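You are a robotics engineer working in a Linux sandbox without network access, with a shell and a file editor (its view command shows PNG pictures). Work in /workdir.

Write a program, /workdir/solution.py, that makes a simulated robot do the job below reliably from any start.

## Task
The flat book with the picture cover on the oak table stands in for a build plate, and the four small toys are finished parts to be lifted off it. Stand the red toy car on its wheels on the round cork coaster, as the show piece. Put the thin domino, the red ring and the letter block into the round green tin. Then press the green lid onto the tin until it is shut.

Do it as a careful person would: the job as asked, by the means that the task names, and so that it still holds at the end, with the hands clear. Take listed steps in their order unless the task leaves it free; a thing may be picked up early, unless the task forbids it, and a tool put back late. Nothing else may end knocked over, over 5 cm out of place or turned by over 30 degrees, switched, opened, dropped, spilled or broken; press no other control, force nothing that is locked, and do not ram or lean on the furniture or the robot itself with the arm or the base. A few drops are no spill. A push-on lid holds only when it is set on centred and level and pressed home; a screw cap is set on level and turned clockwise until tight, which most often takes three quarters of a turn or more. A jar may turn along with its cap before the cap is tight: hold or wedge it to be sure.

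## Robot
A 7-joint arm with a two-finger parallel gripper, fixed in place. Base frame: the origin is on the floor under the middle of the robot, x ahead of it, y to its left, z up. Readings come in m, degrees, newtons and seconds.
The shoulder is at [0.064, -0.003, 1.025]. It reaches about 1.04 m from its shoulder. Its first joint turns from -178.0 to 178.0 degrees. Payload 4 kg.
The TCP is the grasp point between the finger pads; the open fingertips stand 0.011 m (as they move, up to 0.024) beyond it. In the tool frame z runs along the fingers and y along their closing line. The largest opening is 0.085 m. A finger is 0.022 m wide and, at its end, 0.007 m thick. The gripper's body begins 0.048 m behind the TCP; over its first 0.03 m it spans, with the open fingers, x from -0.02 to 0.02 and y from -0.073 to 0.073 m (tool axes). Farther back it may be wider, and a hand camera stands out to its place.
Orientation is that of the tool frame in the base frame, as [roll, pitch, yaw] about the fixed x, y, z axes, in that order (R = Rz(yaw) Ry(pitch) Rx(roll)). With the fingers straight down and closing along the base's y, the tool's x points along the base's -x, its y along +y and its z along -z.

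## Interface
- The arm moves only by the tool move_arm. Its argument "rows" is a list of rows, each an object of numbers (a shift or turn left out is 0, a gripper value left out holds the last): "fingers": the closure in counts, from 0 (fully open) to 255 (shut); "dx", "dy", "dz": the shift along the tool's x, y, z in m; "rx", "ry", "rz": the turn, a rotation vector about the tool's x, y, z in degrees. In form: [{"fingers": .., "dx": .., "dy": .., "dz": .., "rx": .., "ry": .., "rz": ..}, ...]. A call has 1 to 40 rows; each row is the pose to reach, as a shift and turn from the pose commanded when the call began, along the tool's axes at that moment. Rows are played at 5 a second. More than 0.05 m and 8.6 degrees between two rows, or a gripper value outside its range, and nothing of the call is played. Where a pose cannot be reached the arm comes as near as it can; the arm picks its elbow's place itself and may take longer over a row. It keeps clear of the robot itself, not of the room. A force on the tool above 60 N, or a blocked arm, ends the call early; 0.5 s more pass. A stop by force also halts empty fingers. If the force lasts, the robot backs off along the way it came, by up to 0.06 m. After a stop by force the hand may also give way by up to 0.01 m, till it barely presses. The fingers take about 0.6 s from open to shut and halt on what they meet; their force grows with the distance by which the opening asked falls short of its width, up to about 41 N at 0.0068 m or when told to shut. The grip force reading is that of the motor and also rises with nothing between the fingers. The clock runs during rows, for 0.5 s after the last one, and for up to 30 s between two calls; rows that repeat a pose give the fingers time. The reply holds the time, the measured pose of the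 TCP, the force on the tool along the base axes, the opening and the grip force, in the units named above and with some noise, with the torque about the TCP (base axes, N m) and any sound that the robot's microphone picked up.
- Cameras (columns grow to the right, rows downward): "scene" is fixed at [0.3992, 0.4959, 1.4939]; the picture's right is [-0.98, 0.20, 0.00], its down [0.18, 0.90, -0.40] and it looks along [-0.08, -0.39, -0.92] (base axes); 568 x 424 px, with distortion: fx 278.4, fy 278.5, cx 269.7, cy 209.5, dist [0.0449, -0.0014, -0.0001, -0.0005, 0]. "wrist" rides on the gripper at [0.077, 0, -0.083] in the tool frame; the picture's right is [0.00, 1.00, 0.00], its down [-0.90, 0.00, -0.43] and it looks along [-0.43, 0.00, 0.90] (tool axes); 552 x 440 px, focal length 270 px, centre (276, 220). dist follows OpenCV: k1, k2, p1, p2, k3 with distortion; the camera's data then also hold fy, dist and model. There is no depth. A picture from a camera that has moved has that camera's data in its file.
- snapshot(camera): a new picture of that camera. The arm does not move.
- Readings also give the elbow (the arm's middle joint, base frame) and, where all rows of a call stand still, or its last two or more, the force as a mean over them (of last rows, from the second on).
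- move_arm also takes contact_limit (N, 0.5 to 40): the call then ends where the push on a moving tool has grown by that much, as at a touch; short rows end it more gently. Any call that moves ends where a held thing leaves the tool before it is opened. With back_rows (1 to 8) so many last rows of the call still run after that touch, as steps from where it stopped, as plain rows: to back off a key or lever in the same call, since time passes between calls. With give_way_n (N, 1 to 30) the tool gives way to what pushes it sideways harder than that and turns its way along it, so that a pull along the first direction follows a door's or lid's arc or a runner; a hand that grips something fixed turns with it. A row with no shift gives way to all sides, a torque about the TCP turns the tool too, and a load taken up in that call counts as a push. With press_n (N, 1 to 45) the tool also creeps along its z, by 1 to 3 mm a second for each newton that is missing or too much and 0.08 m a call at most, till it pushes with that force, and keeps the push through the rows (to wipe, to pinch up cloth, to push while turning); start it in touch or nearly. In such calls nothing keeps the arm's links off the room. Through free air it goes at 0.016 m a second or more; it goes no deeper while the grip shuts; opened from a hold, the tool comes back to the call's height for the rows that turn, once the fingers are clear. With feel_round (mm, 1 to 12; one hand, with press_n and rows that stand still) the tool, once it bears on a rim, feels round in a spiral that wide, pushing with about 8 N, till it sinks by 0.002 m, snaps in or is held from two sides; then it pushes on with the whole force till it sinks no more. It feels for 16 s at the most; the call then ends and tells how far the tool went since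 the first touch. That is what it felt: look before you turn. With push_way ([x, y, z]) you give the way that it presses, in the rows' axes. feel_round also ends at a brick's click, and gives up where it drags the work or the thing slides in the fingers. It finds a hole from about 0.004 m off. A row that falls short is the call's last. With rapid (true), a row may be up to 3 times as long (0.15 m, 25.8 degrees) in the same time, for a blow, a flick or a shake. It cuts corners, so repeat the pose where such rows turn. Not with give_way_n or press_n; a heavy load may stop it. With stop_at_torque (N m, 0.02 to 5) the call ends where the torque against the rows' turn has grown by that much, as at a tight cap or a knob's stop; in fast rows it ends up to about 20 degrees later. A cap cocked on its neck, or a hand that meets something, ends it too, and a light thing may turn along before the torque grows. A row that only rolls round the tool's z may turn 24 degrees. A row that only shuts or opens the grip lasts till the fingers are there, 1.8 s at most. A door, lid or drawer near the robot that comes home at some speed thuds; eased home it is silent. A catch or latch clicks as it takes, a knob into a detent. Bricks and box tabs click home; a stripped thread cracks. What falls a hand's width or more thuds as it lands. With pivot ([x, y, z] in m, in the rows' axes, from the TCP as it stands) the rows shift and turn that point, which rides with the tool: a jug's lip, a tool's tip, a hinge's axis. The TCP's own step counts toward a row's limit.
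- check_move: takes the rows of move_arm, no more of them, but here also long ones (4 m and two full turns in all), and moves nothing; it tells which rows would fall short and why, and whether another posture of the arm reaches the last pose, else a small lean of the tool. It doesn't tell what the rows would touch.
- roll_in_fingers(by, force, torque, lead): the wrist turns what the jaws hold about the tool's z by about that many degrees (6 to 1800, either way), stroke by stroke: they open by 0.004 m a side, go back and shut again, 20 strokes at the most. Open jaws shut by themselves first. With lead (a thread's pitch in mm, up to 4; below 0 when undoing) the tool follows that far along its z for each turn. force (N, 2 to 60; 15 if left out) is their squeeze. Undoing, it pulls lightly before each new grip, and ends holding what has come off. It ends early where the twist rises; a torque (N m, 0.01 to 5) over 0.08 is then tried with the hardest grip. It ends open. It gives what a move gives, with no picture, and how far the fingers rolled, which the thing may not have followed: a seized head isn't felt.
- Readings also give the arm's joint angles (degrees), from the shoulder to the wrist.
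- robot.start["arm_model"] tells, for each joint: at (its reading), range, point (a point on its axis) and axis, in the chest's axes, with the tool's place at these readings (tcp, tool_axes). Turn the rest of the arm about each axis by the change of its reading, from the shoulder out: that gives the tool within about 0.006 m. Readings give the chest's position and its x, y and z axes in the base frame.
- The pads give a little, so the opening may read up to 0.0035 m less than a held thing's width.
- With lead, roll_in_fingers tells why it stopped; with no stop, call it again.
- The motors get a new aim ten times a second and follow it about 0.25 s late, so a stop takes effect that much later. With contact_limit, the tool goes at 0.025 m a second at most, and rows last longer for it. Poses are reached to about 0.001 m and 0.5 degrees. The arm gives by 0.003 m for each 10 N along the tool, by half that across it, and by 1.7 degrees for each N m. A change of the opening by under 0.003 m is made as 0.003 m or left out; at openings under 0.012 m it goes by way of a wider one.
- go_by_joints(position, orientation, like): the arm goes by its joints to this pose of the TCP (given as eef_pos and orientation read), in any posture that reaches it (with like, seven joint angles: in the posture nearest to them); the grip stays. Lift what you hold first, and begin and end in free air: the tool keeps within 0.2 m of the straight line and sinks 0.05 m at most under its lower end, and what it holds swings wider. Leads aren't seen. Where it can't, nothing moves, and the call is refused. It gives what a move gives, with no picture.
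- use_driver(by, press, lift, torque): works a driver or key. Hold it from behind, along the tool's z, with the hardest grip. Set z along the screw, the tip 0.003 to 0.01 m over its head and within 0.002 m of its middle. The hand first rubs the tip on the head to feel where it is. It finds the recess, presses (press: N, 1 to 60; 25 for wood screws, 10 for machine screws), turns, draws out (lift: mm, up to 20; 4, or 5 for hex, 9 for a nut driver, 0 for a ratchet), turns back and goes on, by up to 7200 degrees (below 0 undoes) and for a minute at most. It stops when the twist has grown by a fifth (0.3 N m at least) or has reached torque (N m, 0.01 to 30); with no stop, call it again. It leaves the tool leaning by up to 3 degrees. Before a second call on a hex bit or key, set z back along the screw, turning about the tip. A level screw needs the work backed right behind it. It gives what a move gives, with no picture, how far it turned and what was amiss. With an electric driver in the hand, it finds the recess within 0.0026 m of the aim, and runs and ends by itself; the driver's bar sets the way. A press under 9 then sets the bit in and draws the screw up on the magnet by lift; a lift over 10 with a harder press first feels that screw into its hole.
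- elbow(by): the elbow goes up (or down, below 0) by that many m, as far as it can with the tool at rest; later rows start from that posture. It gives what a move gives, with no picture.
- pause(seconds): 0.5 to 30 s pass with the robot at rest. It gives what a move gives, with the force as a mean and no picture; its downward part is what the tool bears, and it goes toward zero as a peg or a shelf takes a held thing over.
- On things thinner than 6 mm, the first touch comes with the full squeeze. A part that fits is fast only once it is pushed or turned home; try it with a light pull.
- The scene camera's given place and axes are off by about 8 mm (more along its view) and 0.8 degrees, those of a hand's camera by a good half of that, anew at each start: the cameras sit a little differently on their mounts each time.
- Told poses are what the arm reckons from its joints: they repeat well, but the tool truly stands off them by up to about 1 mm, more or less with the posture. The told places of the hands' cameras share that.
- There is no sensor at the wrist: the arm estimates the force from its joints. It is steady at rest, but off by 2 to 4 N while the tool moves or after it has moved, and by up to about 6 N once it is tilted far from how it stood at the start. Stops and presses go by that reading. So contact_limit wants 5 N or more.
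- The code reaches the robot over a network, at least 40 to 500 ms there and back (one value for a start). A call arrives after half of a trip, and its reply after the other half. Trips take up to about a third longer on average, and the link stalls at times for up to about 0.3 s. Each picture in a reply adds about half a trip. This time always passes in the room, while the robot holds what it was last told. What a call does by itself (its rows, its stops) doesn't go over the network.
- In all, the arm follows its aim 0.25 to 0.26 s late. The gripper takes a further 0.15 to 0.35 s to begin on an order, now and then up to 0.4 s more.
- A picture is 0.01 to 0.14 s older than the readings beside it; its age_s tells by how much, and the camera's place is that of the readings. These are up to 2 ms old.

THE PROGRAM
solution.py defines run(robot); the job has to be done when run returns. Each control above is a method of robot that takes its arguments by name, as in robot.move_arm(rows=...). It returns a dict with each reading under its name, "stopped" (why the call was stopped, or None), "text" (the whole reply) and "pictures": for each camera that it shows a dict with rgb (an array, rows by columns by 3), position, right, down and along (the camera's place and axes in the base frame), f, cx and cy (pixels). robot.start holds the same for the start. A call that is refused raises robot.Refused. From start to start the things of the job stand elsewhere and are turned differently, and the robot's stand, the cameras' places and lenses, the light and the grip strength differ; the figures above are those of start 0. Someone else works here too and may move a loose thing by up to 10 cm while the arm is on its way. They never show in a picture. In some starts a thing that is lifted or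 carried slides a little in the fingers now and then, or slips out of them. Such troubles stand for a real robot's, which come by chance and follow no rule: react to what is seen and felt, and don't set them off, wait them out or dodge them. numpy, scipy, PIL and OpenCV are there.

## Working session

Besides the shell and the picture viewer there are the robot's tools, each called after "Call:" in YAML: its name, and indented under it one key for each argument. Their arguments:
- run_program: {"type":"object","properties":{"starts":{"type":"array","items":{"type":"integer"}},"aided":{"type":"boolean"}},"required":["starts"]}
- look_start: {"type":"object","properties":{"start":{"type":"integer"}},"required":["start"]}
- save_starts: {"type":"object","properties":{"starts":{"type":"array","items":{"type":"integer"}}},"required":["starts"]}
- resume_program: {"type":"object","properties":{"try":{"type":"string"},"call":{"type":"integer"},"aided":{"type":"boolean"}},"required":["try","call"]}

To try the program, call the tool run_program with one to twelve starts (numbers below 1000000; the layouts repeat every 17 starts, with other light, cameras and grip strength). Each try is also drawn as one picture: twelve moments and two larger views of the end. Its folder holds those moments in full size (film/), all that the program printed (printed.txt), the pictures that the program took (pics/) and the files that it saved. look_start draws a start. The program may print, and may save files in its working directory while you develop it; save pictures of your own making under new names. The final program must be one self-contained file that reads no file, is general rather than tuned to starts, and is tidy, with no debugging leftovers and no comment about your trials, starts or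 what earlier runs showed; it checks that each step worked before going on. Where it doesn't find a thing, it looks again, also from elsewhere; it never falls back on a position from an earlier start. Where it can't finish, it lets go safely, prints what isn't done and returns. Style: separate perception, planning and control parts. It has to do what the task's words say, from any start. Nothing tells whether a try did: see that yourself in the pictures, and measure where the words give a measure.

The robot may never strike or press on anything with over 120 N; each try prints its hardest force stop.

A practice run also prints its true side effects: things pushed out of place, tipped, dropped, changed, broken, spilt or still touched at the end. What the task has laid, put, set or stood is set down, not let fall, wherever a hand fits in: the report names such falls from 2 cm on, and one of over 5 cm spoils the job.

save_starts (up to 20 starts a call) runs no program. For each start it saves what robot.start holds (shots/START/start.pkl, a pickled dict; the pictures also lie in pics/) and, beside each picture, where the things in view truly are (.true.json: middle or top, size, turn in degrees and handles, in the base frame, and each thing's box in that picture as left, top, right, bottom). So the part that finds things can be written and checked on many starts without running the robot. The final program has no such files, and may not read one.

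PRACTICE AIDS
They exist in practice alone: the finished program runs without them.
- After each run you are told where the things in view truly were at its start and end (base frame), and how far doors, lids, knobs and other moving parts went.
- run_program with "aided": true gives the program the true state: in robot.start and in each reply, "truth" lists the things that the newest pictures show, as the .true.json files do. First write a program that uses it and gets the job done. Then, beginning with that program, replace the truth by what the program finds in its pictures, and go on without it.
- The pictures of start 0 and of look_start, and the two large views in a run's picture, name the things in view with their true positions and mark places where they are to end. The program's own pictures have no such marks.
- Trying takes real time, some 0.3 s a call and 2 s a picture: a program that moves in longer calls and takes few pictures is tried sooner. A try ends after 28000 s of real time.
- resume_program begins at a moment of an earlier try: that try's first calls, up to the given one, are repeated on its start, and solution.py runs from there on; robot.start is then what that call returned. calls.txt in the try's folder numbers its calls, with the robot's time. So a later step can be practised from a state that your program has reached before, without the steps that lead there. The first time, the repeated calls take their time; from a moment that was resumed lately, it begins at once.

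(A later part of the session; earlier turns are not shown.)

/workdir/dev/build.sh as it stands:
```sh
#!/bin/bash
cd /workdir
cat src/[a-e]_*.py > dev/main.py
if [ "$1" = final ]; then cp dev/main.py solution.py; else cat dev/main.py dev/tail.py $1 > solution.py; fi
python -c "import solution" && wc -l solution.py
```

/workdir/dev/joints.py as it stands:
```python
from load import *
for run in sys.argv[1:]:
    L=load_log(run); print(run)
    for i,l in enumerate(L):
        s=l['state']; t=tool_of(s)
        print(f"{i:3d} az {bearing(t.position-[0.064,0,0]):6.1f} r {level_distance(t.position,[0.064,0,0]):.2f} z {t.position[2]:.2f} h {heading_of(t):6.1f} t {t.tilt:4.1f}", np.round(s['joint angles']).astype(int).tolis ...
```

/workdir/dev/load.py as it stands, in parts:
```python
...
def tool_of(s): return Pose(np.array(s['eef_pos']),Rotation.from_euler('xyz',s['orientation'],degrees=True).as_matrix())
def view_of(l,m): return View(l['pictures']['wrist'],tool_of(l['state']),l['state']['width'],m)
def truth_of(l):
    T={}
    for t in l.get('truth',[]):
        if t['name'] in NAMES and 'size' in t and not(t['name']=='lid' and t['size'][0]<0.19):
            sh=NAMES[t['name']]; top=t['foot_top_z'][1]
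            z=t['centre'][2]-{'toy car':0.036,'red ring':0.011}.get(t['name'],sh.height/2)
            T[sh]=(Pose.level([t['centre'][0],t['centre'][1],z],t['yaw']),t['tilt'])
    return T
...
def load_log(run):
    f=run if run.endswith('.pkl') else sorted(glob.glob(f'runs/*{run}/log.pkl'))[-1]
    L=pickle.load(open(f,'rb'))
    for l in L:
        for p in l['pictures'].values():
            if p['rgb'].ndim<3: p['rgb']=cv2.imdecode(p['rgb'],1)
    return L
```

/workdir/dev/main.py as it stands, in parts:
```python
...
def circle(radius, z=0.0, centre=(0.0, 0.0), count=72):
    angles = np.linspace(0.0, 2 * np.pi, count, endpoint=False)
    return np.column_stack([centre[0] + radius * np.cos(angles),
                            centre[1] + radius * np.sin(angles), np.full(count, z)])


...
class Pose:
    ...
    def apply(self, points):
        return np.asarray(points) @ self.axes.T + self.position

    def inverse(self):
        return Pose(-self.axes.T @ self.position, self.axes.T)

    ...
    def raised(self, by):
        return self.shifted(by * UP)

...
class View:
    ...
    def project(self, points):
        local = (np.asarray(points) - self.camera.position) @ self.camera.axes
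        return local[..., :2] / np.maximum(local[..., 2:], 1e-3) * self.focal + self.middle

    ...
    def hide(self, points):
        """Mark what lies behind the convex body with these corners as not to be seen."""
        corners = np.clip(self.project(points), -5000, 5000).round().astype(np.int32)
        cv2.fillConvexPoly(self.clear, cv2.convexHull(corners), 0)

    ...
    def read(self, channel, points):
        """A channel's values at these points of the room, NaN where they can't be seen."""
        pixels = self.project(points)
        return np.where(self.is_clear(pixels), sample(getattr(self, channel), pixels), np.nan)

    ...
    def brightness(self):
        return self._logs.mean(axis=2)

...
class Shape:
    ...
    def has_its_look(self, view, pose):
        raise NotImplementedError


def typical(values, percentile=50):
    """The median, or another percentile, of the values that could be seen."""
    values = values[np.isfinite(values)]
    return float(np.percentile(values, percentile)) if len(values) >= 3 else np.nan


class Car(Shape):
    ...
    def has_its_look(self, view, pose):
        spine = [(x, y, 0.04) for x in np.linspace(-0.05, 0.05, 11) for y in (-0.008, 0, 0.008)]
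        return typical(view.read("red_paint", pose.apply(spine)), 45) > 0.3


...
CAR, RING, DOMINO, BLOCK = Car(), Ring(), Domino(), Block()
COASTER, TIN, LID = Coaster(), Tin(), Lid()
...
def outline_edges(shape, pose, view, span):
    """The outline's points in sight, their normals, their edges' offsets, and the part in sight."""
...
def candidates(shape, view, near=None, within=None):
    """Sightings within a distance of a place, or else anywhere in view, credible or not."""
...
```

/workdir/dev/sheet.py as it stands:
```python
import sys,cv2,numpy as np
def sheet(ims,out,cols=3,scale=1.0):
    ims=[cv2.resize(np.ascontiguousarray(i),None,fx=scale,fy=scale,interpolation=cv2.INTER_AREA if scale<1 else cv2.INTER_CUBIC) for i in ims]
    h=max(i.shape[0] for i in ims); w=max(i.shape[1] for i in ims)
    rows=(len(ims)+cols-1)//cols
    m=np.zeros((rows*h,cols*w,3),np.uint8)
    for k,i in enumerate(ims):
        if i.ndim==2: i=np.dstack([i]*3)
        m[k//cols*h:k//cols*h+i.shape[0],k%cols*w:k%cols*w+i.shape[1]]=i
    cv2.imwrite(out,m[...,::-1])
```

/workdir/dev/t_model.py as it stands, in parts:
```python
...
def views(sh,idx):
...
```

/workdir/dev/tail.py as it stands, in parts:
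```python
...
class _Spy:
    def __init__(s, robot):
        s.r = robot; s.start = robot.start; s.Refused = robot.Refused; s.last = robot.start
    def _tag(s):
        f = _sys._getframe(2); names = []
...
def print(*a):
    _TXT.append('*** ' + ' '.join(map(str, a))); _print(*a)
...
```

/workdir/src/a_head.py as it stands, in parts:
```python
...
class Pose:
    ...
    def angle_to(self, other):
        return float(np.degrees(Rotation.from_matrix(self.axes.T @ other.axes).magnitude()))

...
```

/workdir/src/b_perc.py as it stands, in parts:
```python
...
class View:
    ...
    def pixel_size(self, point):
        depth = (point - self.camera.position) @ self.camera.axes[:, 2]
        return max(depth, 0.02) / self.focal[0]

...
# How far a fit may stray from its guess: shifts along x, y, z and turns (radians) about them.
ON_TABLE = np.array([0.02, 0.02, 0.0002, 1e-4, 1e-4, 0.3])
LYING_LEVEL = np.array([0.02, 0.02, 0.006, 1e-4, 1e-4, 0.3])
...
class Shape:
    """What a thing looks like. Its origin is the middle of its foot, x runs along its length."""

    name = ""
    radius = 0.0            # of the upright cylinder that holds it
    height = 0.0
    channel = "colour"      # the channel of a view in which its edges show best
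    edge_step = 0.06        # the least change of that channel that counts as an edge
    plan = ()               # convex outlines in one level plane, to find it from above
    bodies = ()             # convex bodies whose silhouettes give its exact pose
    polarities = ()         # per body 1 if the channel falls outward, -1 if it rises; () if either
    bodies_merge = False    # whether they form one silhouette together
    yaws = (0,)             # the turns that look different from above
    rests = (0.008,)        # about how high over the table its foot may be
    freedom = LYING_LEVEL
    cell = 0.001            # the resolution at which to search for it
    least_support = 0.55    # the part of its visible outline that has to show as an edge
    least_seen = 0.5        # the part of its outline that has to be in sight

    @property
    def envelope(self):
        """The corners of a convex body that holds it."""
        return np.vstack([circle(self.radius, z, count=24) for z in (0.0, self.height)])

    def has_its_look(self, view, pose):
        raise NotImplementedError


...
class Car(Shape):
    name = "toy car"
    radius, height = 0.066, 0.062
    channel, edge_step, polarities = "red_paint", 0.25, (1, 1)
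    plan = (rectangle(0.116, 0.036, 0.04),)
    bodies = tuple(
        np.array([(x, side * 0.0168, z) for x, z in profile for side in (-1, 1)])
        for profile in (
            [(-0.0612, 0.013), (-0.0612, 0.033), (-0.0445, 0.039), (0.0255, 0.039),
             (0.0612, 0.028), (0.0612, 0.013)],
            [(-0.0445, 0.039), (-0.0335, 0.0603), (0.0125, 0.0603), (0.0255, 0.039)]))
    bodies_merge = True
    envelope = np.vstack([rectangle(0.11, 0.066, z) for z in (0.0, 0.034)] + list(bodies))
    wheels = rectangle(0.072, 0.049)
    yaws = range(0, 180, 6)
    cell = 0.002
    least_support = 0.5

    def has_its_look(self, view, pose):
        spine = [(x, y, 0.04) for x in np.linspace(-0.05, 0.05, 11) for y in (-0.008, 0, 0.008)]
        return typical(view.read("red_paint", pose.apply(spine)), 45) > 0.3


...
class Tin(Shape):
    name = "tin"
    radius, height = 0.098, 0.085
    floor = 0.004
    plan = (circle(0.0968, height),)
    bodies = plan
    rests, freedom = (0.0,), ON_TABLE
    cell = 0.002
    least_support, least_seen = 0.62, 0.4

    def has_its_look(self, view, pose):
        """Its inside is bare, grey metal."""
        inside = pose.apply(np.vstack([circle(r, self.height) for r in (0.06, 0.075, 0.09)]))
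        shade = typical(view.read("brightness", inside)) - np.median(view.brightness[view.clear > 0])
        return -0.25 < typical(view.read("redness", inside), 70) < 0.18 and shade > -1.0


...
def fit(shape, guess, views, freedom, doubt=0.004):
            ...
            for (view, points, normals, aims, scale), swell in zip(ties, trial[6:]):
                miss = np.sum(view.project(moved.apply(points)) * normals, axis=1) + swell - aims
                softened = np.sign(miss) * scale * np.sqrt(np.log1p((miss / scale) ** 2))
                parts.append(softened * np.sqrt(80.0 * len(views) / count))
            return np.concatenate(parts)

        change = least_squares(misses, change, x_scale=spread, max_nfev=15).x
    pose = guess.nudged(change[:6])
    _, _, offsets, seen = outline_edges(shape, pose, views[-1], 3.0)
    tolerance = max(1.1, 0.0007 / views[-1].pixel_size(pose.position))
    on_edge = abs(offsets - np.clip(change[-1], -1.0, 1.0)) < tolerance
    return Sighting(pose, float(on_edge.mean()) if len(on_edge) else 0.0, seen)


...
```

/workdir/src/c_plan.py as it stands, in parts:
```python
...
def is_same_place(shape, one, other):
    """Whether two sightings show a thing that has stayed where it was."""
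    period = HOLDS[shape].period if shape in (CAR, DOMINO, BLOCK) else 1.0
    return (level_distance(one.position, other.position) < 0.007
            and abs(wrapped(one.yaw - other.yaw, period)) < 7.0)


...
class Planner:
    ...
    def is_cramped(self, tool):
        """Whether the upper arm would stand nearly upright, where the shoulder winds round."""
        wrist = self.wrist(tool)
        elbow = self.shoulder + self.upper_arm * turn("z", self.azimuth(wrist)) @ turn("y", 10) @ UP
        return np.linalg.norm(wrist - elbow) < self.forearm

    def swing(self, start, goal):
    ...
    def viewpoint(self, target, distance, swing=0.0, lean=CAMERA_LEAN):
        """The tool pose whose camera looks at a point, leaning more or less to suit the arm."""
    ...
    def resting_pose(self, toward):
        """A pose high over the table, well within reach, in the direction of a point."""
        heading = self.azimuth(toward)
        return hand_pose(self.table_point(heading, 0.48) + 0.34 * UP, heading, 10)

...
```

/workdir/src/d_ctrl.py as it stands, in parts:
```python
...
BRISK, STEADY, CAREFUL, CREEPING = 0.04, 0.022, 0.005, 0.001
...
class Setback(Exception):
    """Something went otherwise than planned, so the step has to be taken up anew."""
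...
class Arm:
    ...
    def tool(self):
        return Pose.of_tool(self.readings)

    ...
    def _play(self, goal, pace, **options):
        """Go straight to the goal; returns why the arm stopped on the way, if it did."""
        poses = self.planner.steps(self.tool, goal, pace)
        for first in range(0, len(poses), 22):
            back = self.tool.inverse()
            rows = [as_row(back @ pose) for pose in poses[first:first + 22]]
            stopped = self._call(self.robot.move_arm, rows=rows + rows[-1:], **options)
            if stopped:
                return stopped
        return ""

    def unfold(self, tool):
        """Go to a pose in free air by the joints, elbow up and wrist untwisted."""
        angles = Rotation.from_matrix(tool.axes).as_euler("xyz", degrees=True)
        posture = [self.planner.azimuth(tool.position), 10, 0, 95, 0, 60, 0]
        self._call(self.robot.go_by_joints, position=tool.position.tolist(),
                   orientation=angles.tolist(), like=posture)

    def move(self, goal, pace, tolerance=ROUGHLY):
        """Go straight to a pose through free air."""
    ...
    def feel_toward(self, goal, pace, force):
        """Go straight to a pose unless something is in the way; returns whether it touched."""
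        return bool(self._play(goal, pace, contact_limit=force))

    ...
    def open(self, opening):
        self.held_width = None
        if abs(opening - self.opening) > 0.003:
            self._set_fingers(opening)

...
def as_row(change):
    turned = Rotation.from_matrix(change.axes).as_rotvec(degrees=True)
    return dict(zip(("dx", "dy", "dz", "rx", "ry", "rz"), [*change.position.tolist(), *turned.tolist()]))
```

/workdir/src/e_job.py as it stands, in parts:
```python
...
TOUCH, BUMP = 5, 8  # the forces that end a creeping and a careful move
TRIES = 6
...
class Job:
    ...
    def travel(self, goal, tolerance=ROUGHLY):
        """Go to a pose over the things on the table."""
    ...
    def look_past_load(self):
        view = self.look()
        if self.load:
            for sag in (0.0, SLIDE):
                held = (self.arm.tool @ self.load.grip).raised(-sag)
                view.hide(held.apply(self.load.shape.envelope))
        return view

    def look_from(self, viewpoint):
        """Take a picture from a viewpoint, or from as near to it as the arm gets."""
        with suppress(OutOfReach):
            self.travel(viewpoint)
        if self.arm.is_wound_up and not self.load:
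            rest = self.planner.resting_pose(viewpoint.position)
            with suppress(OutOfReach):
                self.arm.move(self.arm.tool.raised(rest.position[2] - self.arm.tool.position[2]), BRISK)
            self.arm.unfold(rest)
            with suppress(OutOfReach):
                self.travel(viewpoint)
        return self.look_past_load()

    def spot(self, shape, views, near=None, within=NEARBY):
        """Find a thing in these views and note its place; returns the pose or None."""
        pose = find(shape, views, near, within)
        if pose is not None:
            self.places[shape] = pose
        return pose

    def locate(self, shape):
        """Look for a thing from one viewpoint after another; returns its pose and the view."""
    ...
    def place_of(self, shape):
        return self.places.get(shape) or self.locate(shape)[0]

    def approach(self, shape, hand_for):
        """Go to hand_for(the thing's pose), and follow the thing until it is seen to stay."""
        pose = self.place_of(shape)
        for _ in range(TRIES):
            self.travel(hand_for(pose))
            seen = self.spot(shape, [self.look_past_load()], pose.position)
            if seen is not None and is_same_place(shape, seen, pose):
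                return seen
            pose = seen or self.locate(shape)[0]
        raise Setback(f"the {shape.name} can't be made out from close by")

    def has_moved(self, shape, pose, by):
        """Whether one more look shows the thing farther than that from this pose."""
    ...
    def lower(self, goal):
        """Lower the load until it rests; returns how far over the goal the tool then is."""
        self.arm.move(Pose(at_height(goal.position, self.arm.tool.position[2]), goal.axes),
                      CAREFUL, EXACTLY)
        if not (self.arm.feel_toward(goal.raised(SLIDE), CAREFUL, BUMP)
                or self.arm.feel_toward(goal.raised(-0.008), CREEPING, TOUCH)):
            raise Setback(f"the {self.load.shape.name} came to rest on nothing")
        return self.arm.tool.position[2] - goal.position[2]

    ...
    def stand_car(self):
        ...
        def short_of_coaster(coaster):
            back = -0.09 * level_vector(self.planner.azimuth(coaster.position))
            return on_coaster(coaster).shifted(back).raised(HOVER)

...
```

View /workdir/dev/v.png

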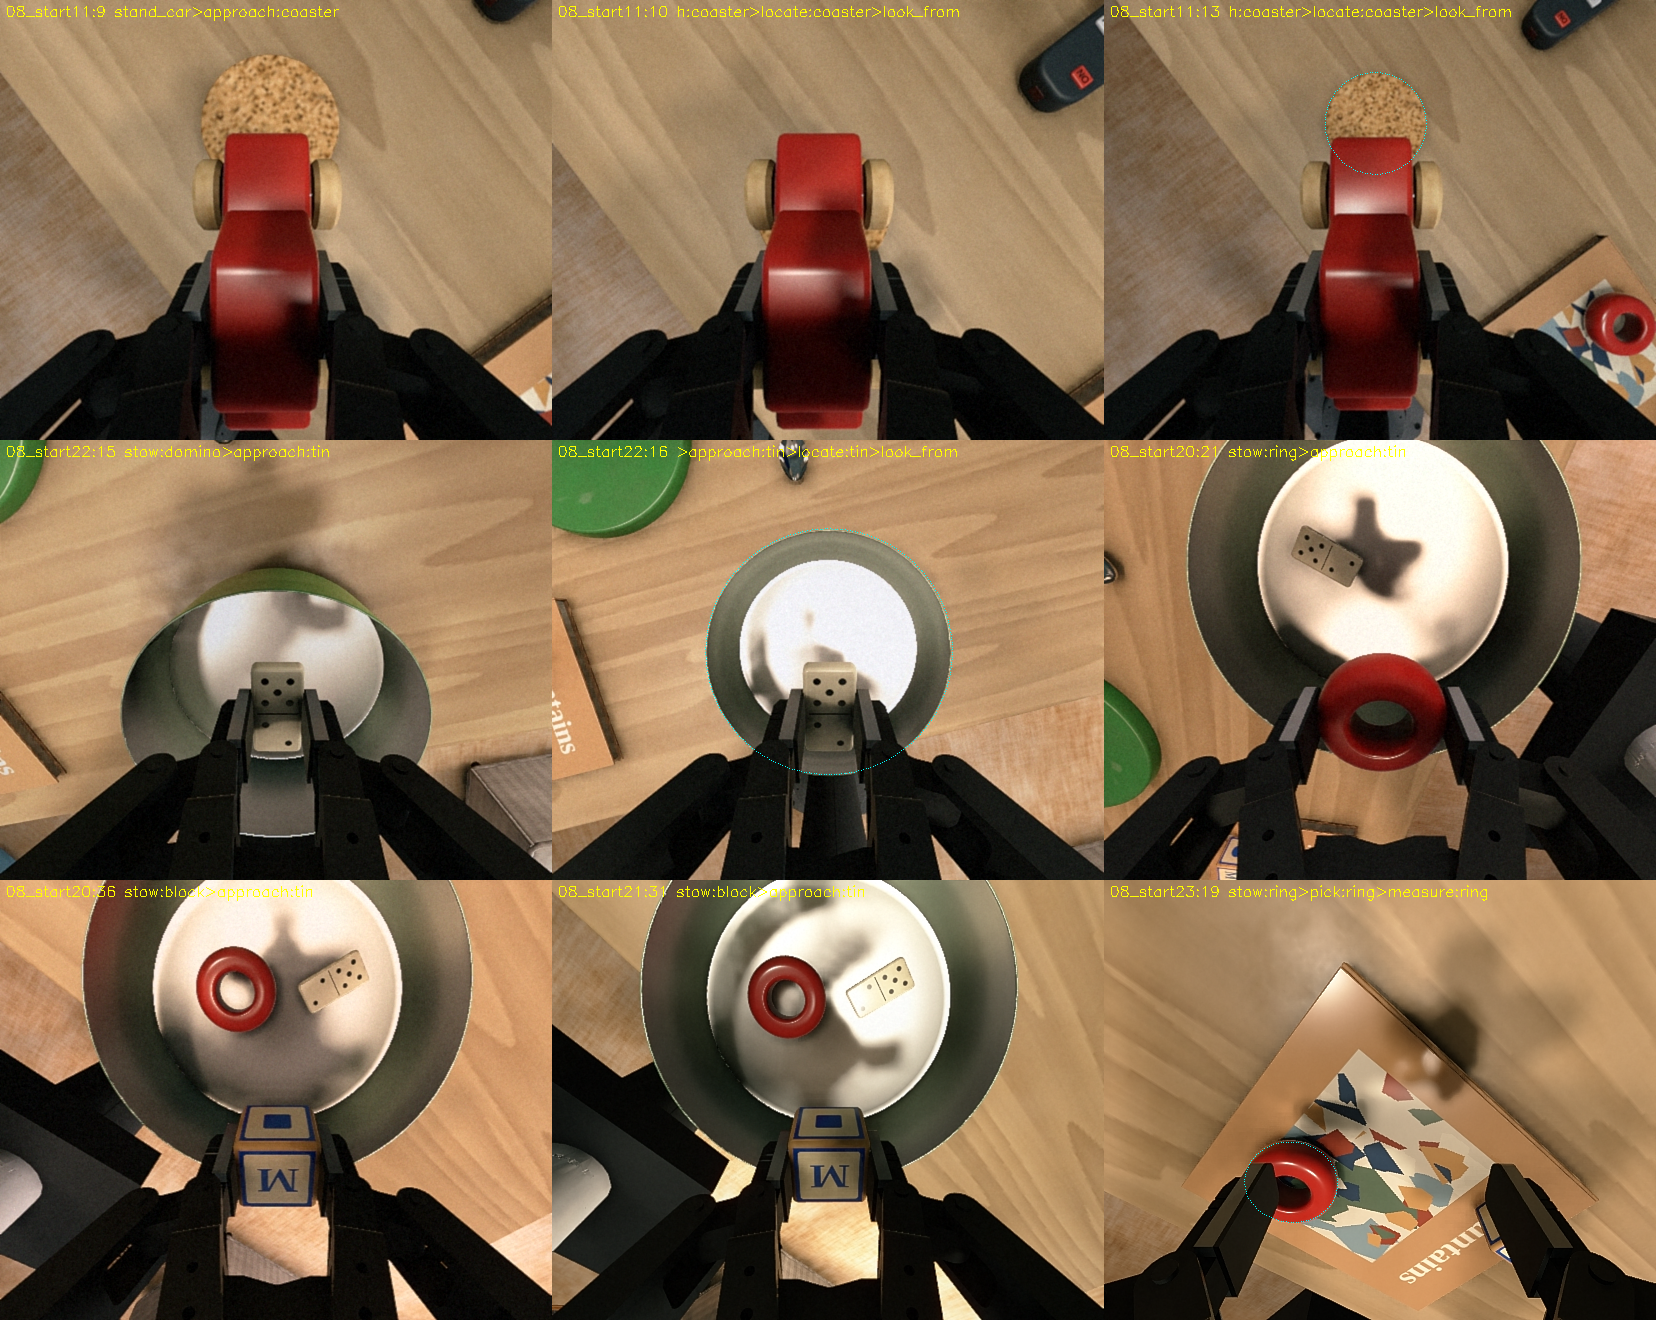

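```bash
cd /workdir; cat > dev/t3.py <<'E'
from load import *
def held_view(l,sh):
    v=view_of(l,l['mount']); T=truth_of(l)
    for sag in (0,0.014): v.hide(T[sh][0].raised(-sag).apply(sh.envelope))
    return v,T
for run,i,held,sh in [('008_start11',9,CAR,COASTER),('008_start11',63,DOMINO,TIN),('008_start22',15,DOMINO,TIN),('008_start20',21,RING,TIN),('008_start20',36,BLOCK,TIN),('008_start21',31,BLOCK,TIN)]:
    l=load_log(run)[i]; v,T=held_view(l,held)
    for s in candidates(sh,v,T[sh][0].position,0.13)[:1]:
        p=s.pose
        if sh is TIN:
            ins=p.apply(np.vstack([circle(r,0.085) for r in (0.06,0.075,0.09)]))
            f=[typical(v.read('redness',ins),70),typical(v.read('brightness',ins))-np.median(v.brightness[v.clear>0])]
        else:
            rings=np.vstack([p.apply(circle(r,0.006,count=round(r*1800))) for r in np.arange(0.02,0.046,0.005)]); b=v.read('blueness',rings)
            f=[typical(b),typical(b,85)-typical(b,15),typical(v.read('blueness',p.apply(circle(0.063)))),typical(v.read('redness',rings))]
        print(run,i,((p.position-T[sh][0].position)*1000).round(1),round(s.support,2),round(s.seen,2),sh.has_its_look(v,p),np.round(f,2))
L=load_log('008_start11')
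for i in range(48,65):
    l=L[i]; T=truth_of(l)
    if DOMINO in T: print(i,((tool_of(l['state']).inverse()@T[DOMINO][0]).position*1000).round(1),T[DOMINO][1],l['state']['width'],l['state']['finger_force'],l['tag'][-30:])
E
python dev/t3.py
```

```text
008_start11 9 [ 1.6 -2.  -0. ] 0.63 0.57 True [-0.68  0.14 -0.45  0.27]
008_start11 63 [ 1.5 -1.7  0.5] 0.42 0.62 True [ 0.01 -0.69]
008_start22 15 [2.1 0.3 0.5] 0.54 0.58 True [ 0.07 -0.41]
008_start20 21 [-0.   0.1  0.5] 0.41 0.5 True [ 0.1  -0.53]
008_start20 36 [ 0.1 -0.4  0.5] 0.38 0.51 True [ 0.12 -0.67]
008_start21 31 [0.6 0.4 0.4] 0.7 0.54 True [ 0.03 -0.59]
48 [-235.2  -43.5  -14.7] 0 0.0853 0.1 nding>locate:coaster>look_from
49 [-172.6  227.4  116.4] 0 0.0853 0.1 nding>locate:coaster>look_from
50 [-15.7   0.5 111.2] 0 0.0853 0.1 domino>locate:domino>look_from
51 [ 1.2 -1.5 69.8] 0 0.0853 0.1 ino>pick:domino>measure:domino
52 [ 1.8 -1.9 24.7] 0 0.0445 0.0 o>pick:domino>has_moved:domino
53 [ 0.3 -1.  24.4] 0 0.024 23.7 stow:domino>approach:tin
54 [-0.4 -1.5 23.9] 15 0.024 23.4 roach:tin>locate:tin>look_from
55 [ 0.2 -0.9 24.5] 0 0.024 23.9 stow:domino>approach:tin
56 [-0.9 -1.5 24.9] 15 0.024 23.8 roach:tin>locate:tin>look_from
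57 [ 0.2 -1.3 27.8] 1 0.024 23.9 stow:domino>approach:tin
58 [-0.2 -1.1 27.4] 14 0.024 23.6 roach:tin>locate:tin>look_from
59 [ 1.1 -1.2 27.6] 1 0.024 24.0 stow:domino>approach:tin
60 [-0.4 -0.8 28.1] 14 0.024 23.6 roach:tin>locate:tin>look_from
61 [ 1.  -2.1 27.2] 1 0.024 23.5 stow:domino>approach:tin
62 [-0.4 -0.9 27.6] 14 0.024 23.6 roach:tin>locate:tin>look_from
63 [ 0.5 -1.1 27.7] 1 0.024 24.1 stow:domino>approach:tin
64 [-0.2 -1.6 27.7] 14 0.024 23.8 roach:tin>locate:tin>look_from
```

```bash
cd /workdir; grep -h -B2 "slipped" runs/00[67]*/log.txt | grep "left the tool" | cut -c1-150; grep -n "thud\|left the" runs/008_start11/calls.txt | head; awk 'NR>=225 && NR<=232' runs/008_start11/calls.txt | cut -c1-150; grep -n " 26[0-9]\.[0-9]" runs/008_start11/calls.txt | cut -c1-120 | head
```

```text
  92.1 stow:domino>approach:tin>travel n23  p=[0.3876, 0.2598, 0.8878] h=74.3 t=0.3 F=[1.6, 2.7, -1.3] w=0.0 ['heard: thud', 'stopped in row 4: the he
 260.2 shut_tin>lower n4 contact_limit=8 p=[0.405, -0.2251, 0.8957] h=-32.9 t=4.9 F=[-1.0, -1.2, 0.7] w=0.0 ['stopped in row 4: the held thing left th
 207.4 recover>travel n6  p=[0.3802, 0.2209, 0.9053] h=90.1 t=25.3 F=[-0.3, -1.8, -0.7] w=0.0252 ['stopped in row 6: the held thing left the tool; the
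 309.8 stand_car>approach:coaster>travel n8  p=[0.5492, -0.3112, 0.9293] h=-23.1 t=24.9 F=[2.1, 1.7, 0.4] w=0.0 ['stopped in row 5: the held thing lef
 114.8 stow:domino>lower n23 contact_limit=5 p=[0.4795, -0.2099, 0.7974] h=-26.6 t=0.2 F=[2.2, -1.6, -1.5] w=0.0 ['stopped in row 6: the held thing le
225 331.6 s move_arm
226 332.8 s move_arm
227 334.4 s move_arm
228 336.2 s move_arm
229 339.4 s move_arm
230 340.4 s move_arm
231 340.5 s snapshot
232 342.4 s move_arm
173:173 260.3 s move_arm
174:174 262.3 s move_arm
175:175 263.3 s move_arm
176:176 264.9 s move_arm
177:177 266.7 s move_arm
178:178 266.8 s snapshot
179:179 269.5 s move_arm
180:180 269.6 s snapshot
```

```bash
cd /workdir; cat > dev/t4.py <<'E'
from load import *
def held_view(l,sh):
    v=view_of(l,l['mount']); T=truth_of(l)
    for sag in (0,0.014): v.hide(T[sh][0].raised(-sag).apply(sh.envelope))
    return v,T
ims=[]
for run,i,held,sh in [('008_start11',9,CAR,COASTER),('008_start11',63,DOMINO,TIN),('008_start22',15,DOMINO,TIN),('008_start20',36,BLOCK,TIN)]:
    l=load_log(run)[i]; v,T=held_view(l,held)
    s=candidates(sh,v,T[sh][0].position,0.13)[0]
    pts,n,off,seen=outline_edges(sh,s.pose,v,3.0)
    im=cv2.resize(v.rgb,None,fx=1.5,fy=1.5,interpolation=cv2.INTER_CUBIC)
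    for p,nn,o in zip(v.project(s.pose.apply(pts)),n,off):
        q=(p+nn*(0 if np.isnan(o) else o)+0.5)*1.5-0.5
        cv2.circle(im,tuple(q.round().astype(int)),1,(255,0,0) if np.isnan(o) else (0,255,255),-1)
    ims.append(im); print(np.round(off[::4],1))
sheet(ims,'dev/v.png',2)
E
python dev/t4.py
```

```text
[-2.  -1.8 -1.9  0.7 -1.3 -1.1 -1.2 -1.9 -1.2 -1.5 -1.6 -0.8 -2.2 -1.1 -0.9 -0.9 -1.5 -1.2 -2.1 -1.6 -1.5 -0.2 -1.8 -1.1 -2.5 -1.9]
[ 0.4  0.7 -0.2 -0.6 -0.5 -0.3 -0.4  0.8  1.   1.5 -0.7 -0.3 -0.3 -0.3 -0.4 -0.7 -0.6 -1.  -1.5 -1.7 -2.   0.6  0.2 -2.   0.4 -2.2 -2.1 -2.  -2.5 -2.5 -2.7 -2.9 -3.   nan  nan  nan  nan  0.  -0.4
  nan  nan  nan  nan  nan  nan  nan  nan  nan  nan  nan  nan  nan  nan  nan -2.8 -2.6  0.   0.8  1.3  0.5]
[-0.6 -0.8 -0.5 -0.6 -0.7 -0.4 -0.6 -0.2 -0.8 -0.9 -1.  -1.1 -1.1 -1.3 -2.1  0.6  0.3 -0.  -0.2  0.  -0.5 -0.7 -0.7 -2.2 -2.1 -2.5 -2.8 -2.7 -2.9 -2.9 -2.5 -2.5 -2.5 -2.7 -2.8 -3.1 -3.1  nan  nan
 -2.8 -2.6 -2.5 -3.  -2.4 -2.1  0.9  0.2  0.2  0.2 -0.8 -0.7 -0.6]
[ 0.   0.2  0.1 -0.1 -0.3 -2.  -2.  -1.8 -2.   0.3 -2.   0.4 -2.   0.1  0.2 -2.2 -2.3 -2.4 -2.4 -2.4 -2.5 -0.  -2.6 -2.1 -2.  -1.8 -2.2 -1.4 -0.   0.1  0.2  0.5  0.6  0.6 -2.2  0.1 -2.5  0.1  0.1
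 -2.6 -2.6 -2.7 -2.8 -2.8  0.2 -2.7 -2.9 -2.7  3.2 -0.2  0.1]
```

View /workdir/dev/v.png

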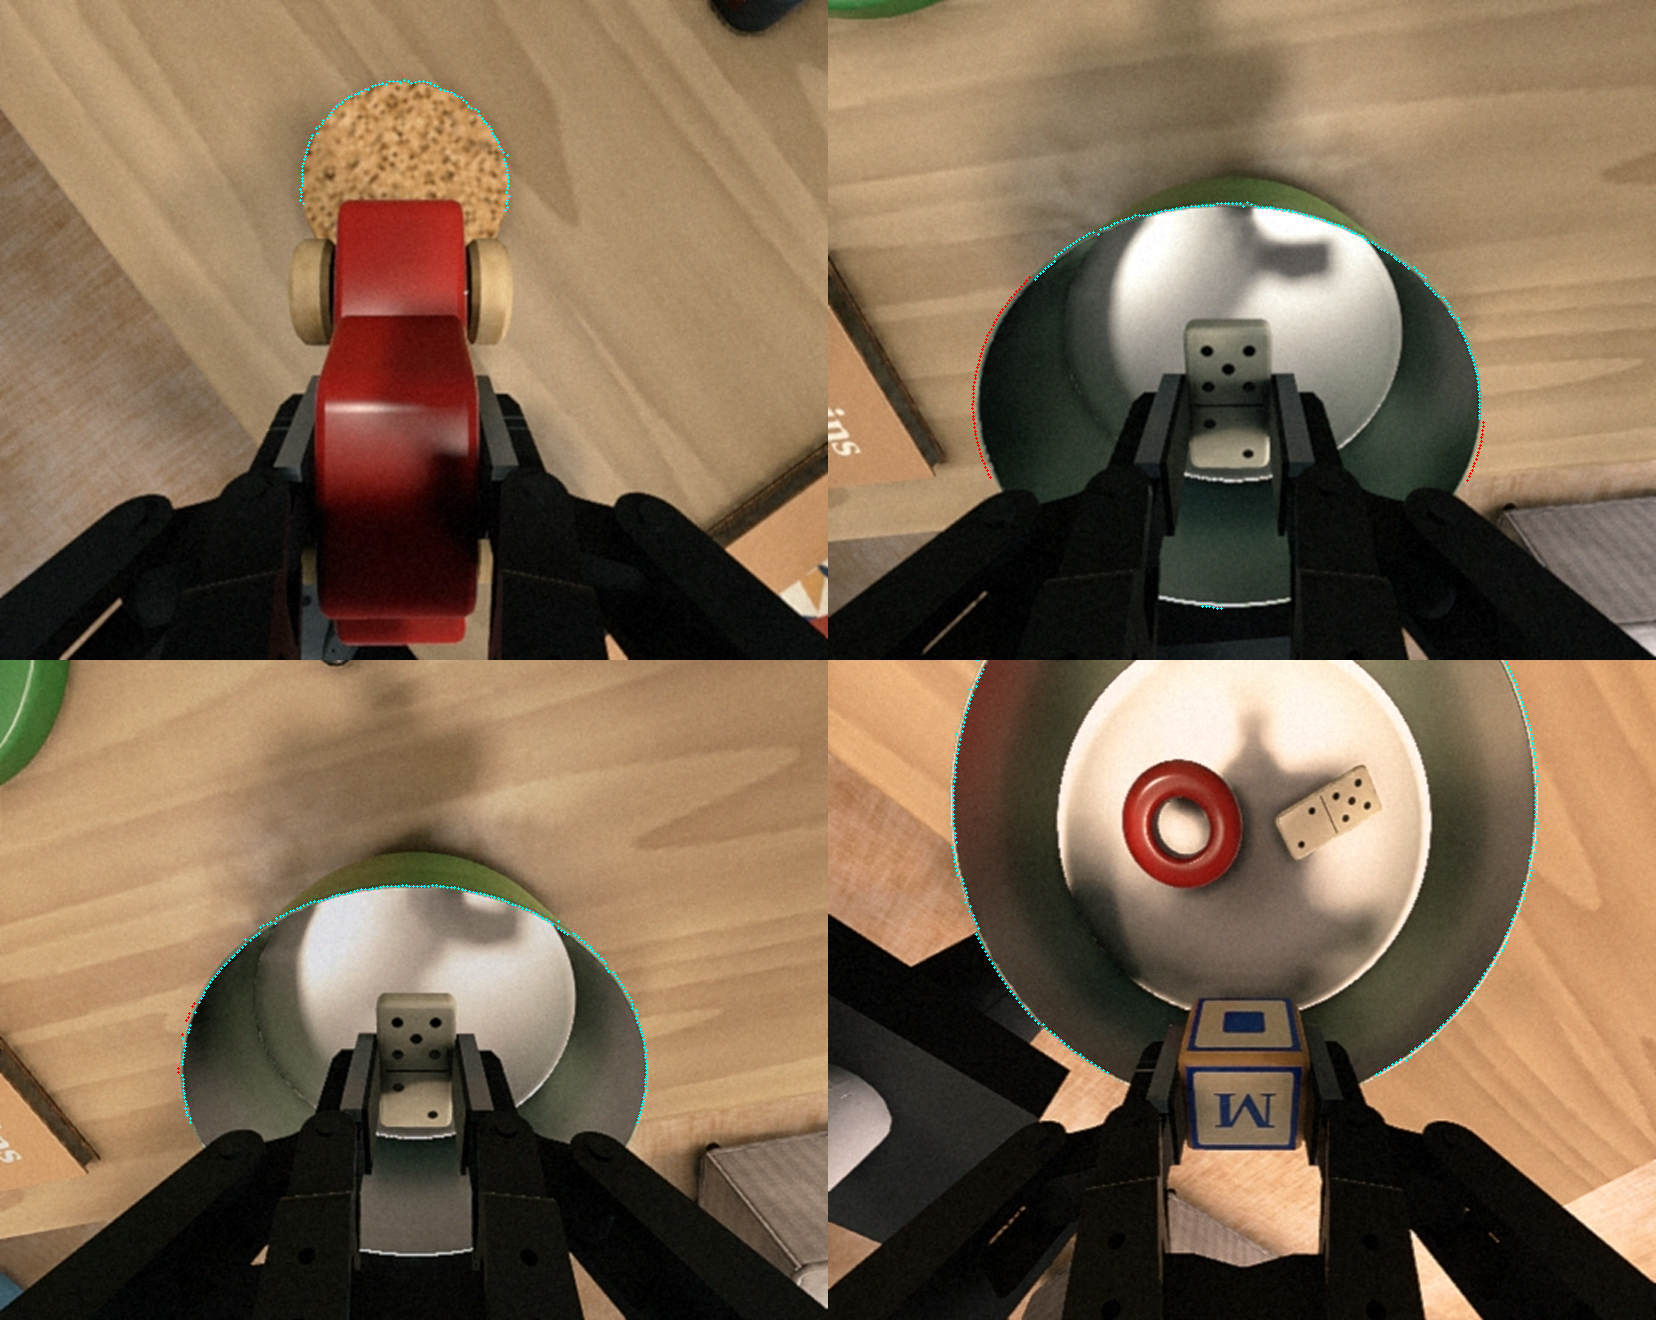

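```bash
cd /workdir; grep -n -B7 -A3 "rest on nothing" runs/008_start14/log.txt | cut -c1-330; grep -n "lower" runs/008_start14/log.txt | sed -n '4,12p' | cut -c1-170;  grep -n -B5 -A7 -m1 "out of reach" runs/008_start23/log.txt | cut -c1-420; python dev/joints.py 008_start23 | sed -n '13,22p'
```

```text
44-  68.1 stand_car>travel n6  p=[0.555, 0.6513, 0.8603] h=52.8 t=45.2 F=[-1.0, 1.0, -2.9] w=0.036 
45-  69.3 stand_car>travel n3  p=[0.5534, 0.6525, 0.8374] h=52.8 t=45.2 F=[0.3, 0.6, -2.3] w=0.036 
46-PIC 10 stand_car>has_moved:coaster
47-   find coaster None TRUE [0.562, 0.661, 0.76] -102.0 0 (0.0s)
48-  70.8 stand_car>lower n4 contact_limit=8 p=[0.5548, 0.6517, 0.827] h=52.8 t=44.7 F=[0.7, 0.5, -1.9] w=0.036 
49-  75.9 stand_car>lower n23 contact_limit=5 p=[0.5552, 0.6525, 0.811] h=52.8 t=45.1 F=[0.6, 0.0, 2.8] w=0.036 
50-  77.0 stand_car>lower n2 contact_limit=5 p=[0.5558, 0.6532, 0.8107] h=52.7 t=45.5 F=[1.2, 1.0, 7.1] w=0.036 
51:*** Setback: the toy car came to rest on nothing.
52-  78.8 recover n6  p=[0.5539, 0.6518, 0.8193] h=52.7 t=45.0 F=[0.2, 1.1, -4.9] w=0.036 
53-  80.1 recover n4  p=[0.5564, 0.6526, 0.8318] h=52.8 t=45.6 F=[1.4, 1.2, -5.1] w=0.036 
54-  81.3 recover>travel n3  p=[0.5557, 0.6535, 0.8712] h=52.8 t=45.6 F=[0.7, 1.1, -3.2] w=0.036 
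57:  88.8 recover>lower n2  p=[0.4809, 0.214, 0.8506] h=90.3 t=45.2 F=[1.1, -0.4, -3.3] w=0.036 
58:  90.4 recover>lower n5 contact_limit=8 p=[0.4807, 0.2145, 0.8343] h=90.3 t=44.9 F=[0.6, 0.6, -2.6] w=0.036 
59:  93.6 recover>lower n23 contact_limit=5 p=[0.4807, 0.2145, 0.8241] h=90.2 t=44.8 F=[-0.7, -0.1, -0.6] w=0.036 ["stopped in row 14: the force on the tool changed by as
98: 137.8 stand_car>lower n4 contact_limit=8 p=[0.5549, 0.6521, 0.8274] h=52.8 t=45.1 F=[1.1, 0.6, -2.7] w=0.036 
99: 143.1 stand_car>lower n23 contact_limit=5 p=[0.5546, 0.6526, 0.8114] h=52.7 t=45.1 F=[0.6, 0.9, -1.7] w=0.036 ["stopped in row 23: the force on the tool changed by as
132: 195.1 stow:domino>lower n2  p=[0.5179, -0.0841, 0.8937] h=-10.4 t=0.2 F=[1.5, 0.4, -2.5] w=0.024 
133: 199.7 stow:domino>lower n20 contact_limit=8 p=[0.5162, -0.0838, 0.8026] h=-10.4 t=0.2 F=[3.4, 1.4, -1.9] w=0.024 
134: 203.9 stow:domino>lower n23 contact_limit=5 p=[0.5171, -0.0845, 0.7885] h=-10.4 t=0.2 F=[2.7, 2.2, -2.4] w=0.024 ["stopped in row 18: the force on the tool changed b
170: 250.2 stow:ring>lower n2  p=[0.4616, -0.0458, 0.8911] h=-70.5 t=0.2 F=[2.5, -1.3, -2.2] w=0.0572 
87- 145.2 is_stowed:domino>locate:domino>look_from>travel n2  p=[0.3744, -0.1387, 0.8871] h=-23.9 t=25.2 F=[0.9, -0.1, -1.7] w=0.0852 
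88- 148.8 is_stowed:domino>locate:domino>look_from>travel n9  p=[0.3336, -0.1737, 0.9207] h=15.7 t=39.9 F=[1.7, -0.1, -1.4] w=0.0852 
89-PIC 17 is_stowed:domino>locate:domino>look_from
90-   find domino [0.4064, -0.1541, 0.7597] yaw -24.0 tilt 0.0 err [2.4, -2.1, -4.3] tyaw -24.0 ttilt 0 (0.8s)
91-   find tin [0.3628, -0.1342, 0.76] yaw 0.8 tilt 0.0 err [0.8, -2.2, 0.5] tyaw -102.0 ttilt 0 (0.1s)
92: 152.1 stow:ring>pick:ring>measure:ring>locate:ring>look_from>travel n15  p=[0.3537, -0.0858, 0.917] h=20.1 t=37.1 F=[0.4, 1.3, -1.1] w=0.0852 ['out of reach, approached as far as the arm can: row 3 (row 3: joint 4 at its end (1 is at the shoulder); short by 0.022 m and 1.0 degrees)']
93- 157.8 stow:ring>pick:ring>measure:ring>locate:ring>look_from>travel n12  p=[0.3596, -0.0676, 0.9178] h=21.6 t=36.4 F=[-0.1, 1.9, 0.0] w=0.0852 ['out of reach, approached as far as the arm can: row 1 (row 1: joint 4 at its end (1 is at the shoulder); short by 0.021 m and 1.0 degrees)']
94- 158.8 stow:ring>pick:ring>measure:ring>locate:ring>look_from>travel n12  p=[0.3646, -0.051, 0.9182] h=22.4 t=35.4 F=[0.2, -0.5, 0.2] w=0.0852 ['out of reach, approached as far as the arm can: row 1 (row 1: joint 4 at its end (1 is at the shoulder); short by 0.02 m and 1.0 degrees)']
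95- 160.8 stow:ring>pick:ring>measure:ring>locate:ring>look_from n6  p=[0.3637, -0.0514, 1.0999] h=22.5 t=35.5 F=[0.7, 0.1, -0.7] w=0.0852 
96- 169.7 stow:ring>pick:ring>measure:ring>locate:ring>look_from n0  p=[0.4231, 0.3147, 1.0998] h=40.8 t=9.9 F=[-0.1, 0.0, 0.0] w=0.0852 
97- 172.0 stow:ring>pick:ring>measure:ring>locate:ring>look_from>travel n7  p=[0.4498, 0.3367, 0.8985] h=40.9 t=25.1 F=[0.6, -1.0, -0.8] w=0.0852 
98-PIC 18 stow:ring>pick:ring>measure:ring>locate:ring>look_from
99-   find red ring [0.476, 0.3596, 0.774] yaw -0.1 tilt 0.0 err [1.0, -0.4, -1.0] tyaw 90.0 ttilt 0 (0.0s)
 11 az   67.2 r 0.66 z 0.93 h   66.9 t 25.1 [82, 39, 26, 82, -26, 40, 20] [0.1, 0.26, 1.35] car_is_standing>locate:car>look_from
 12 az   50.5 r 0.46 z 0.88 h   50.2 t 25.1 [65, 21, 19, 123, -35, 13, 35] [0.13, 0.14, 1.42] asure:domino>locate:domino>look_from
 13 az   50.5 r 0.50 z 0.84 h   90.2 t  0.4 [61, 39, 18, 92, -15, 52, 52] [0.19, 0.23, 1.35] ow:domino>pick:domino>measure:domino
 14 az   50.6 r 0.50 z 0.80 h   90.4 t  0.1 [61, 43, 17, 95, -17, 45, 54] [0.2, 0.25, 1.33] :domino>pick:domino>has_moved:domino
 15 az  -23.9 r 0.37 z 0.89 h  -23.8 t  0.1 [15, 27, 54, 114, -28, 53, 29] [0.25, 0.04, 1.4] stow:domino>approach:tin
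 16 az  -24.2 r 0.34 z 0.88 h  -23.9 t 24.9 [-11, 10, 15, 144, -73, 3, 73] [0.13, -0.02, 1.44] towed:domino>locate:domino>look_from
 17 az  -32.8 r 0.32 z 0.92 h   15.7 t 39.9 [-99, 16, -35, 138, -57, 37, 131] [0.03, -0.11, 1.43] towed:domino>locate:domino>look_from
 18 az   41.1 r 0.51 z 0.90 h   40.9 t 25.1 [47, 24, 8, 114, -12, 18, 11] [0.18, 0.12, 1.41] g>measure:ring>locate:ring>look_from
 19 az   41.2 r 0.55 z 0.85 h   40.8 t  0.2 [47, 44, 11, 80, -9, 57, 7] [0.26, 0.21, 1.33] stow:ring>pick:ring>measure:ring
 20 az   47.6 r 0.47 z 0.90 h   47.4 t 25.3 [51, 19, 6, 121, -10, 15, 10] [0.15, 0.11, 1.42] g>measure:ring>locate:ring>look_from
```

```bash
cd /workdir; cat > dev/ed.py <<'E'
def sub(f,a,b):
    s=open(f).read(); assert s.count(a)==1,(f,a,s.count(a)); open(f,'w').write(s.replace(a,b))
H,P,C,D,J='src/a_head.py','src/b_perc.py','src/c_plan.py','src/d_ctrl.py','src/e_job.py'
E
python - <<'E'
import sys; sys.path.insert(0,'dev')
from ed import *
sub(P,"ON_TABLE = np.array([0.02, 0.02, 0.0002,","ON_TABLE = np.array([0.02, 0.02, 0.0005,")
sub(P,'''    least_support = 0.55    #''','''    slack = 0.0007          # how far off its outline an edge may lie
    least_support = 0.55    #''')
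sub(P,'''    cell = 0.002
    least_support, least_seen = 0.65, 0.25''','''    cell, slack = 0.002, 0.0015
    least_support, least_seen = 0.65, 0.25''')
sub(P,'''    plan = (circle(0.0968, height),)
    bodies = plan
    rests, freedom = (0.0,), ON_TABLE
    cell = 0.002
''','''    plan = (circle(0.0963, height),)
    bodies = plan
    rests, freedom = (0.0,), ON_TABLE
    cell, slack = 0.002, 0.0018
''')
sub(P,'''    cell = 0.002
    least_seen = 0.4
''','''    cell, slack = 0.002, 0.0015
    least_seen = 0.4
''')
sub(P,'''    _, _, offsets, seen = outline_edges(shape, pose, views[-1], 3.0)
    tolerance = max(1.1, 0.0007 / views[-1].pixel_size(pose.position))
''','''    tolerance = max(1.1, shape.slack / views[-1].pixel_size(pose.apply(shape.plan[0][0])))
    _, _, offsets, seen = outline_edges(shape, pose, views[-1], max(3.0, round(tolerance + 1.5)))
''')
sub(C,'''        """Whether the upper arm would stand nearly upright, where the shoulder winds round."""
''','''        """Whether the elbow would be folded tight, or the upper arm stand nearly upright."""
''')
sub(C,'''        return np.linalg.norm(wrist - elbow) < self.forearm
''','''        return (np.linalg.norm(wrist - elbow) < self.forearm
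                or np.linalg.norm(wrist - self.shoulder) < 0.8 * self.forearm)
''')
sub(D,'''        for first in range(0, len(poses), 22):
            back = self.tool.inverse()
            rows = [as_row(back @ pose) for pose in poses[first:first + 22]]
''','''        per_call = 39 if self.tool.angle_to(poses[0]) < 4 else 22    # under half a turn
        for first in range(0, len(poses), per_call):
            back = self.tool.inverse()
            rows = [as_row(back @ pose) for pose in poses[first:first + per_call]]
''')
sub(J,"self.arm.feel_toward(goal.raised(-0.008), CREEPING, TOUCH)","self.arm.feel_toward(goal.raised(-0.02), CREEPING, TOUCH)")
sub(J,'''        """Take a picture from a viewpoint, or from as near to it as the arm gets."""
        with suppress(OutOfReach):
            self.travel(viewpoint)
        if self.arm.is_wound_up and not self.load:
            rest = self.planner.resting_pose(viewpoint.position)
            with suppress(OutOfReach):
                self.arm.move(self.arm.tool.raised(rest.position[2] - self.arm.tool.position[2]), BRISK)
            self.arm.unfold(rest)
            with suppress(OutOfReach):
                self.travel(viewpoint)
        return self.look_past_load()
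''','''        """Take a picture from a viewpoint, or from as near to it as the arm gets."""
        def reaches(goal):
            with suppress(OutOfReach):
                self.travel(goal)
                return True
            return False

        if (not reaches(viewpoint) or self.arm.is_wound_up) and not self.load:
            rest = self.planner.resting_pose(viewpoint.position)
            reaches(self.arm.tool.raised(rest.position[2] - self.arm.tool.position[2]))
            self.arm.unfold(rest)
            reaches(viewpoint)
        return self.look_past_load()
''')
sub(J,'''        pose = self.place_of(shape)
        for _ in range(TRIES):
            self.travel(hand_for(pose))
            seen = self.spot(shape, [self.look_past_load()], pose.position)
            if seen is not None and is_same_place(shape, seen, pose):
                return seen
            pose = seen or self.locate(shape)[0]
        raise Setback(f"the {shape.name} can't be made out from close by")
''','''        pose = self.place_of(shape)
        for _ in range(TRIES):
            self.travel(hand_for(pose))
            seen = self.spot(shape, [self.look_past_load()], pose.position) or self.locate(shape)[0]
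            if is_same_place(shape, seen, pose):
                self.travel(hand_for(seen))
                return seen
            pose = seen
        raise Setback(f"the {shape.name} does not stay in one place")
''')
sub(J,"back = -0.09 * level_vector","back = -0.11 * level_vector")
E
dev/build.sh; cp runs/008_start11/calls.txt /tmp/c.txt; sed -n '173,176p' /tmp/c.txt
```

```text
1407 solution.py
173 260.3 s move_arm
174 262.3 s move_arm
175 263.3 s move_arm
176 264.9 s move_arm
```

Call:
resume_program:
  try: "008_start11"
  call: 176
  aided: true

```text
start 11: the program crashed; ended at 265 s after 0 calls; force stops 0; side effects: domino was dropped, not set down; domino was let fall 16 cm into its place; picture: runs/009_start11/film.png
truly, at the start (base frame, m): toy car middle [0.48, 0.225, 0.811], turned 90.0 degrees; coaster middle [0.507, 0.603, 0.763], turned -169.0 degrees; red ring middle [0.575, 0.31, 0.786], turned 90.0 degrees; games tin middle [0.493, -0.058, 0.802], turned -155.0 degrees; letter block middle [0.575, 0.19, 0.792], turned 90.0 degrees; domino middle [0.48, 0.335, 0.779], turned 90.0 degrees
truly, at the end (base frame, m): toy car middle [0.507, 0.603, 0.802], turned 53.0 degrees; coaster middle [0.507, 0.603, 0.763], turned -169.0 degrees; red ring middle [0.575, 0.31, 0.786], turned 90.0 degrees; games tin middle [0.493, -0.058, 0.802], turned -155.0 degrees; letter block middle [0.575, 0.19, 0.792], turned 90.0 degrees; domino middle [0.481, 0.084, 0.764], turned 40.0 degrees; book middle [0.53, 0.26, 0.767], turned 90.0 degrees; lid middle [0.77, 0.06, 0.777], turned 90.0 degrees; right table drawer middle [0.56, -0.1, 0.65], slid to 0.0 (shut 0.0, open 0.33); teaspoon middle [0.74, -0.14, 0.767], turned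 170.0 degrees
truly, parts that move: rear axle of the toy car turns from 0 (shut) to 360 (open) degrees: -0 at the start, -9.4 to 0.2 on the way, -8.9 at the end; front axle of the toy car turns from 0 (shut) to 360 (open) degrees: -0 at the start, -0.2 to 3.6 on the way, 3.6 at the end; right table drawer slides from 0 (shut) to 330 (open) mm: 0 at the start, 0 to 0 on the way, 0 at the end; left table drawer slides from 0 (shut) to 330 (open) mm: 0 at the start, 0 to 0 on the way, 0 at the end
Traceback (most recent call last):
  File "solution.py", line 1403, in run
    _run(_Spy(robot))
    ~~~~^^^^^^^^^^^^^
  File "solution.py", line 1328, in run
    job = Job(robot)
  File "solution.py", line 1397, in _new_init
    _JOB[:] = [self]; _init(self, robot)
                      ~~~~~^^^^^^^^^^^^^
  File "solution.py", line 1033, in __init__
    self.planner = Planner(robot.start)
                   ~~~~~~~^^^^^^^^^^^^^
  File "solution.py", line 745, in __init__
    self.camera = Pose.of_tool(start).inverse() @ Pose.of_camera(start["pictures"]["wrist"])
                                                                 ~~~~~~~~~~~~~~~~~^^^^^^^^^
KeyError: 'wrist'
```

```bash
cd /workdir; python - <<'E'
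import sys; sys.path.insert(0,'dev')
from ed import *
sub('dev/tail.py',"s.r = robot; s.start = robot.start; s.Refused = robot.Refused; s.last = robot.start\n","""s.r = robot; s.start = dict(robot.start); s.Refused = robot.Refused; s.last = robot.start
        if 'wrist' not in s.start.get('pictures', {}): s.start['pictures'] = robot.snapshot(camera='wrist')['pictures']
""")
E
dev/build.sh
```

```text
1408 solution.py
```

Call:
resume_program:
  try: "008_start11"
  call: 176
  aided: true

```text
start 11: the program ran to its end; ended at 555 s after 177 calls; force stops 0; side effects: none; picture: runs/010_start11/film.png
truly, at the start (base frame, m): toy car middle [0.48, 0.225, 0.811], turned 90.0 degrees; coaster middle [0.507, 0.603, 0.763], turned -169.0 degrees; red ring middle [0.575, 0.31, 0.786], turned 90.0 degrees; games tin middle [0.493, -0.058, 0.802], turned -155.0 degrees; letter block middle [0.575, 0.19, 0.792], turned 90.0 degrees; domino middle [0.48, 0.335, 0.779], turned 90.0 degrees
truly, at the end (base frame, m): toy car middle [0.507, 0.601, 0.802], turned 53.0 degrees; coaster middle [0.507, 0.603, 0.763], turned -169.0 degrees; games tin middle [0.495, -0.058, 0.802], turned -155.0 degrees; lid middle [0.495, -0.058, 0.848], turned 77.0 degrees; book middle [0.53, 0.26, 0.767], turned 90.0 degrees
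truly, parts that move: right table drawer slides from 0 (shut) to 330 (open) mm: 0 at the start, 0 to 0 on the way, 0 at the end; rear axle of the toy car turns from 0 (shut) to 360 (open) degrees: -8.9 at the start, -9.6 to -8.9 on the way, -8.9 at the end; front axle of the toy car turns from 0 (shut) to 360 (open) degrees: 3.6 at the start, 3.6 to 5.4 on the way, 5.1 at the end; remote power key slides from 0 (shut) to 2 (open) mm: -0 at the start, -0 to -0 on the way, -0 at the end; left table drawer slides from 0 (shut) to 330 (open) mm: 0 at the start, 0 to 0 on the way, 0 at the end; remote channel key slides from 0 (shut) to 2 (open) mm: -0 at the start, -0 to -0 on the way, -0 at the end; remote louder key slides from 0 (shut) to 2 (open) mm: -0 at the start, -0 to -0 on the way, -0 at the end; remote mute key slides from 0 (shut) to 2 (open) mm: -0 at the start, -0 to -0 on the way, -0 at the end
Done: the car stands on the coaster, and the toys are in the shut tin.
```

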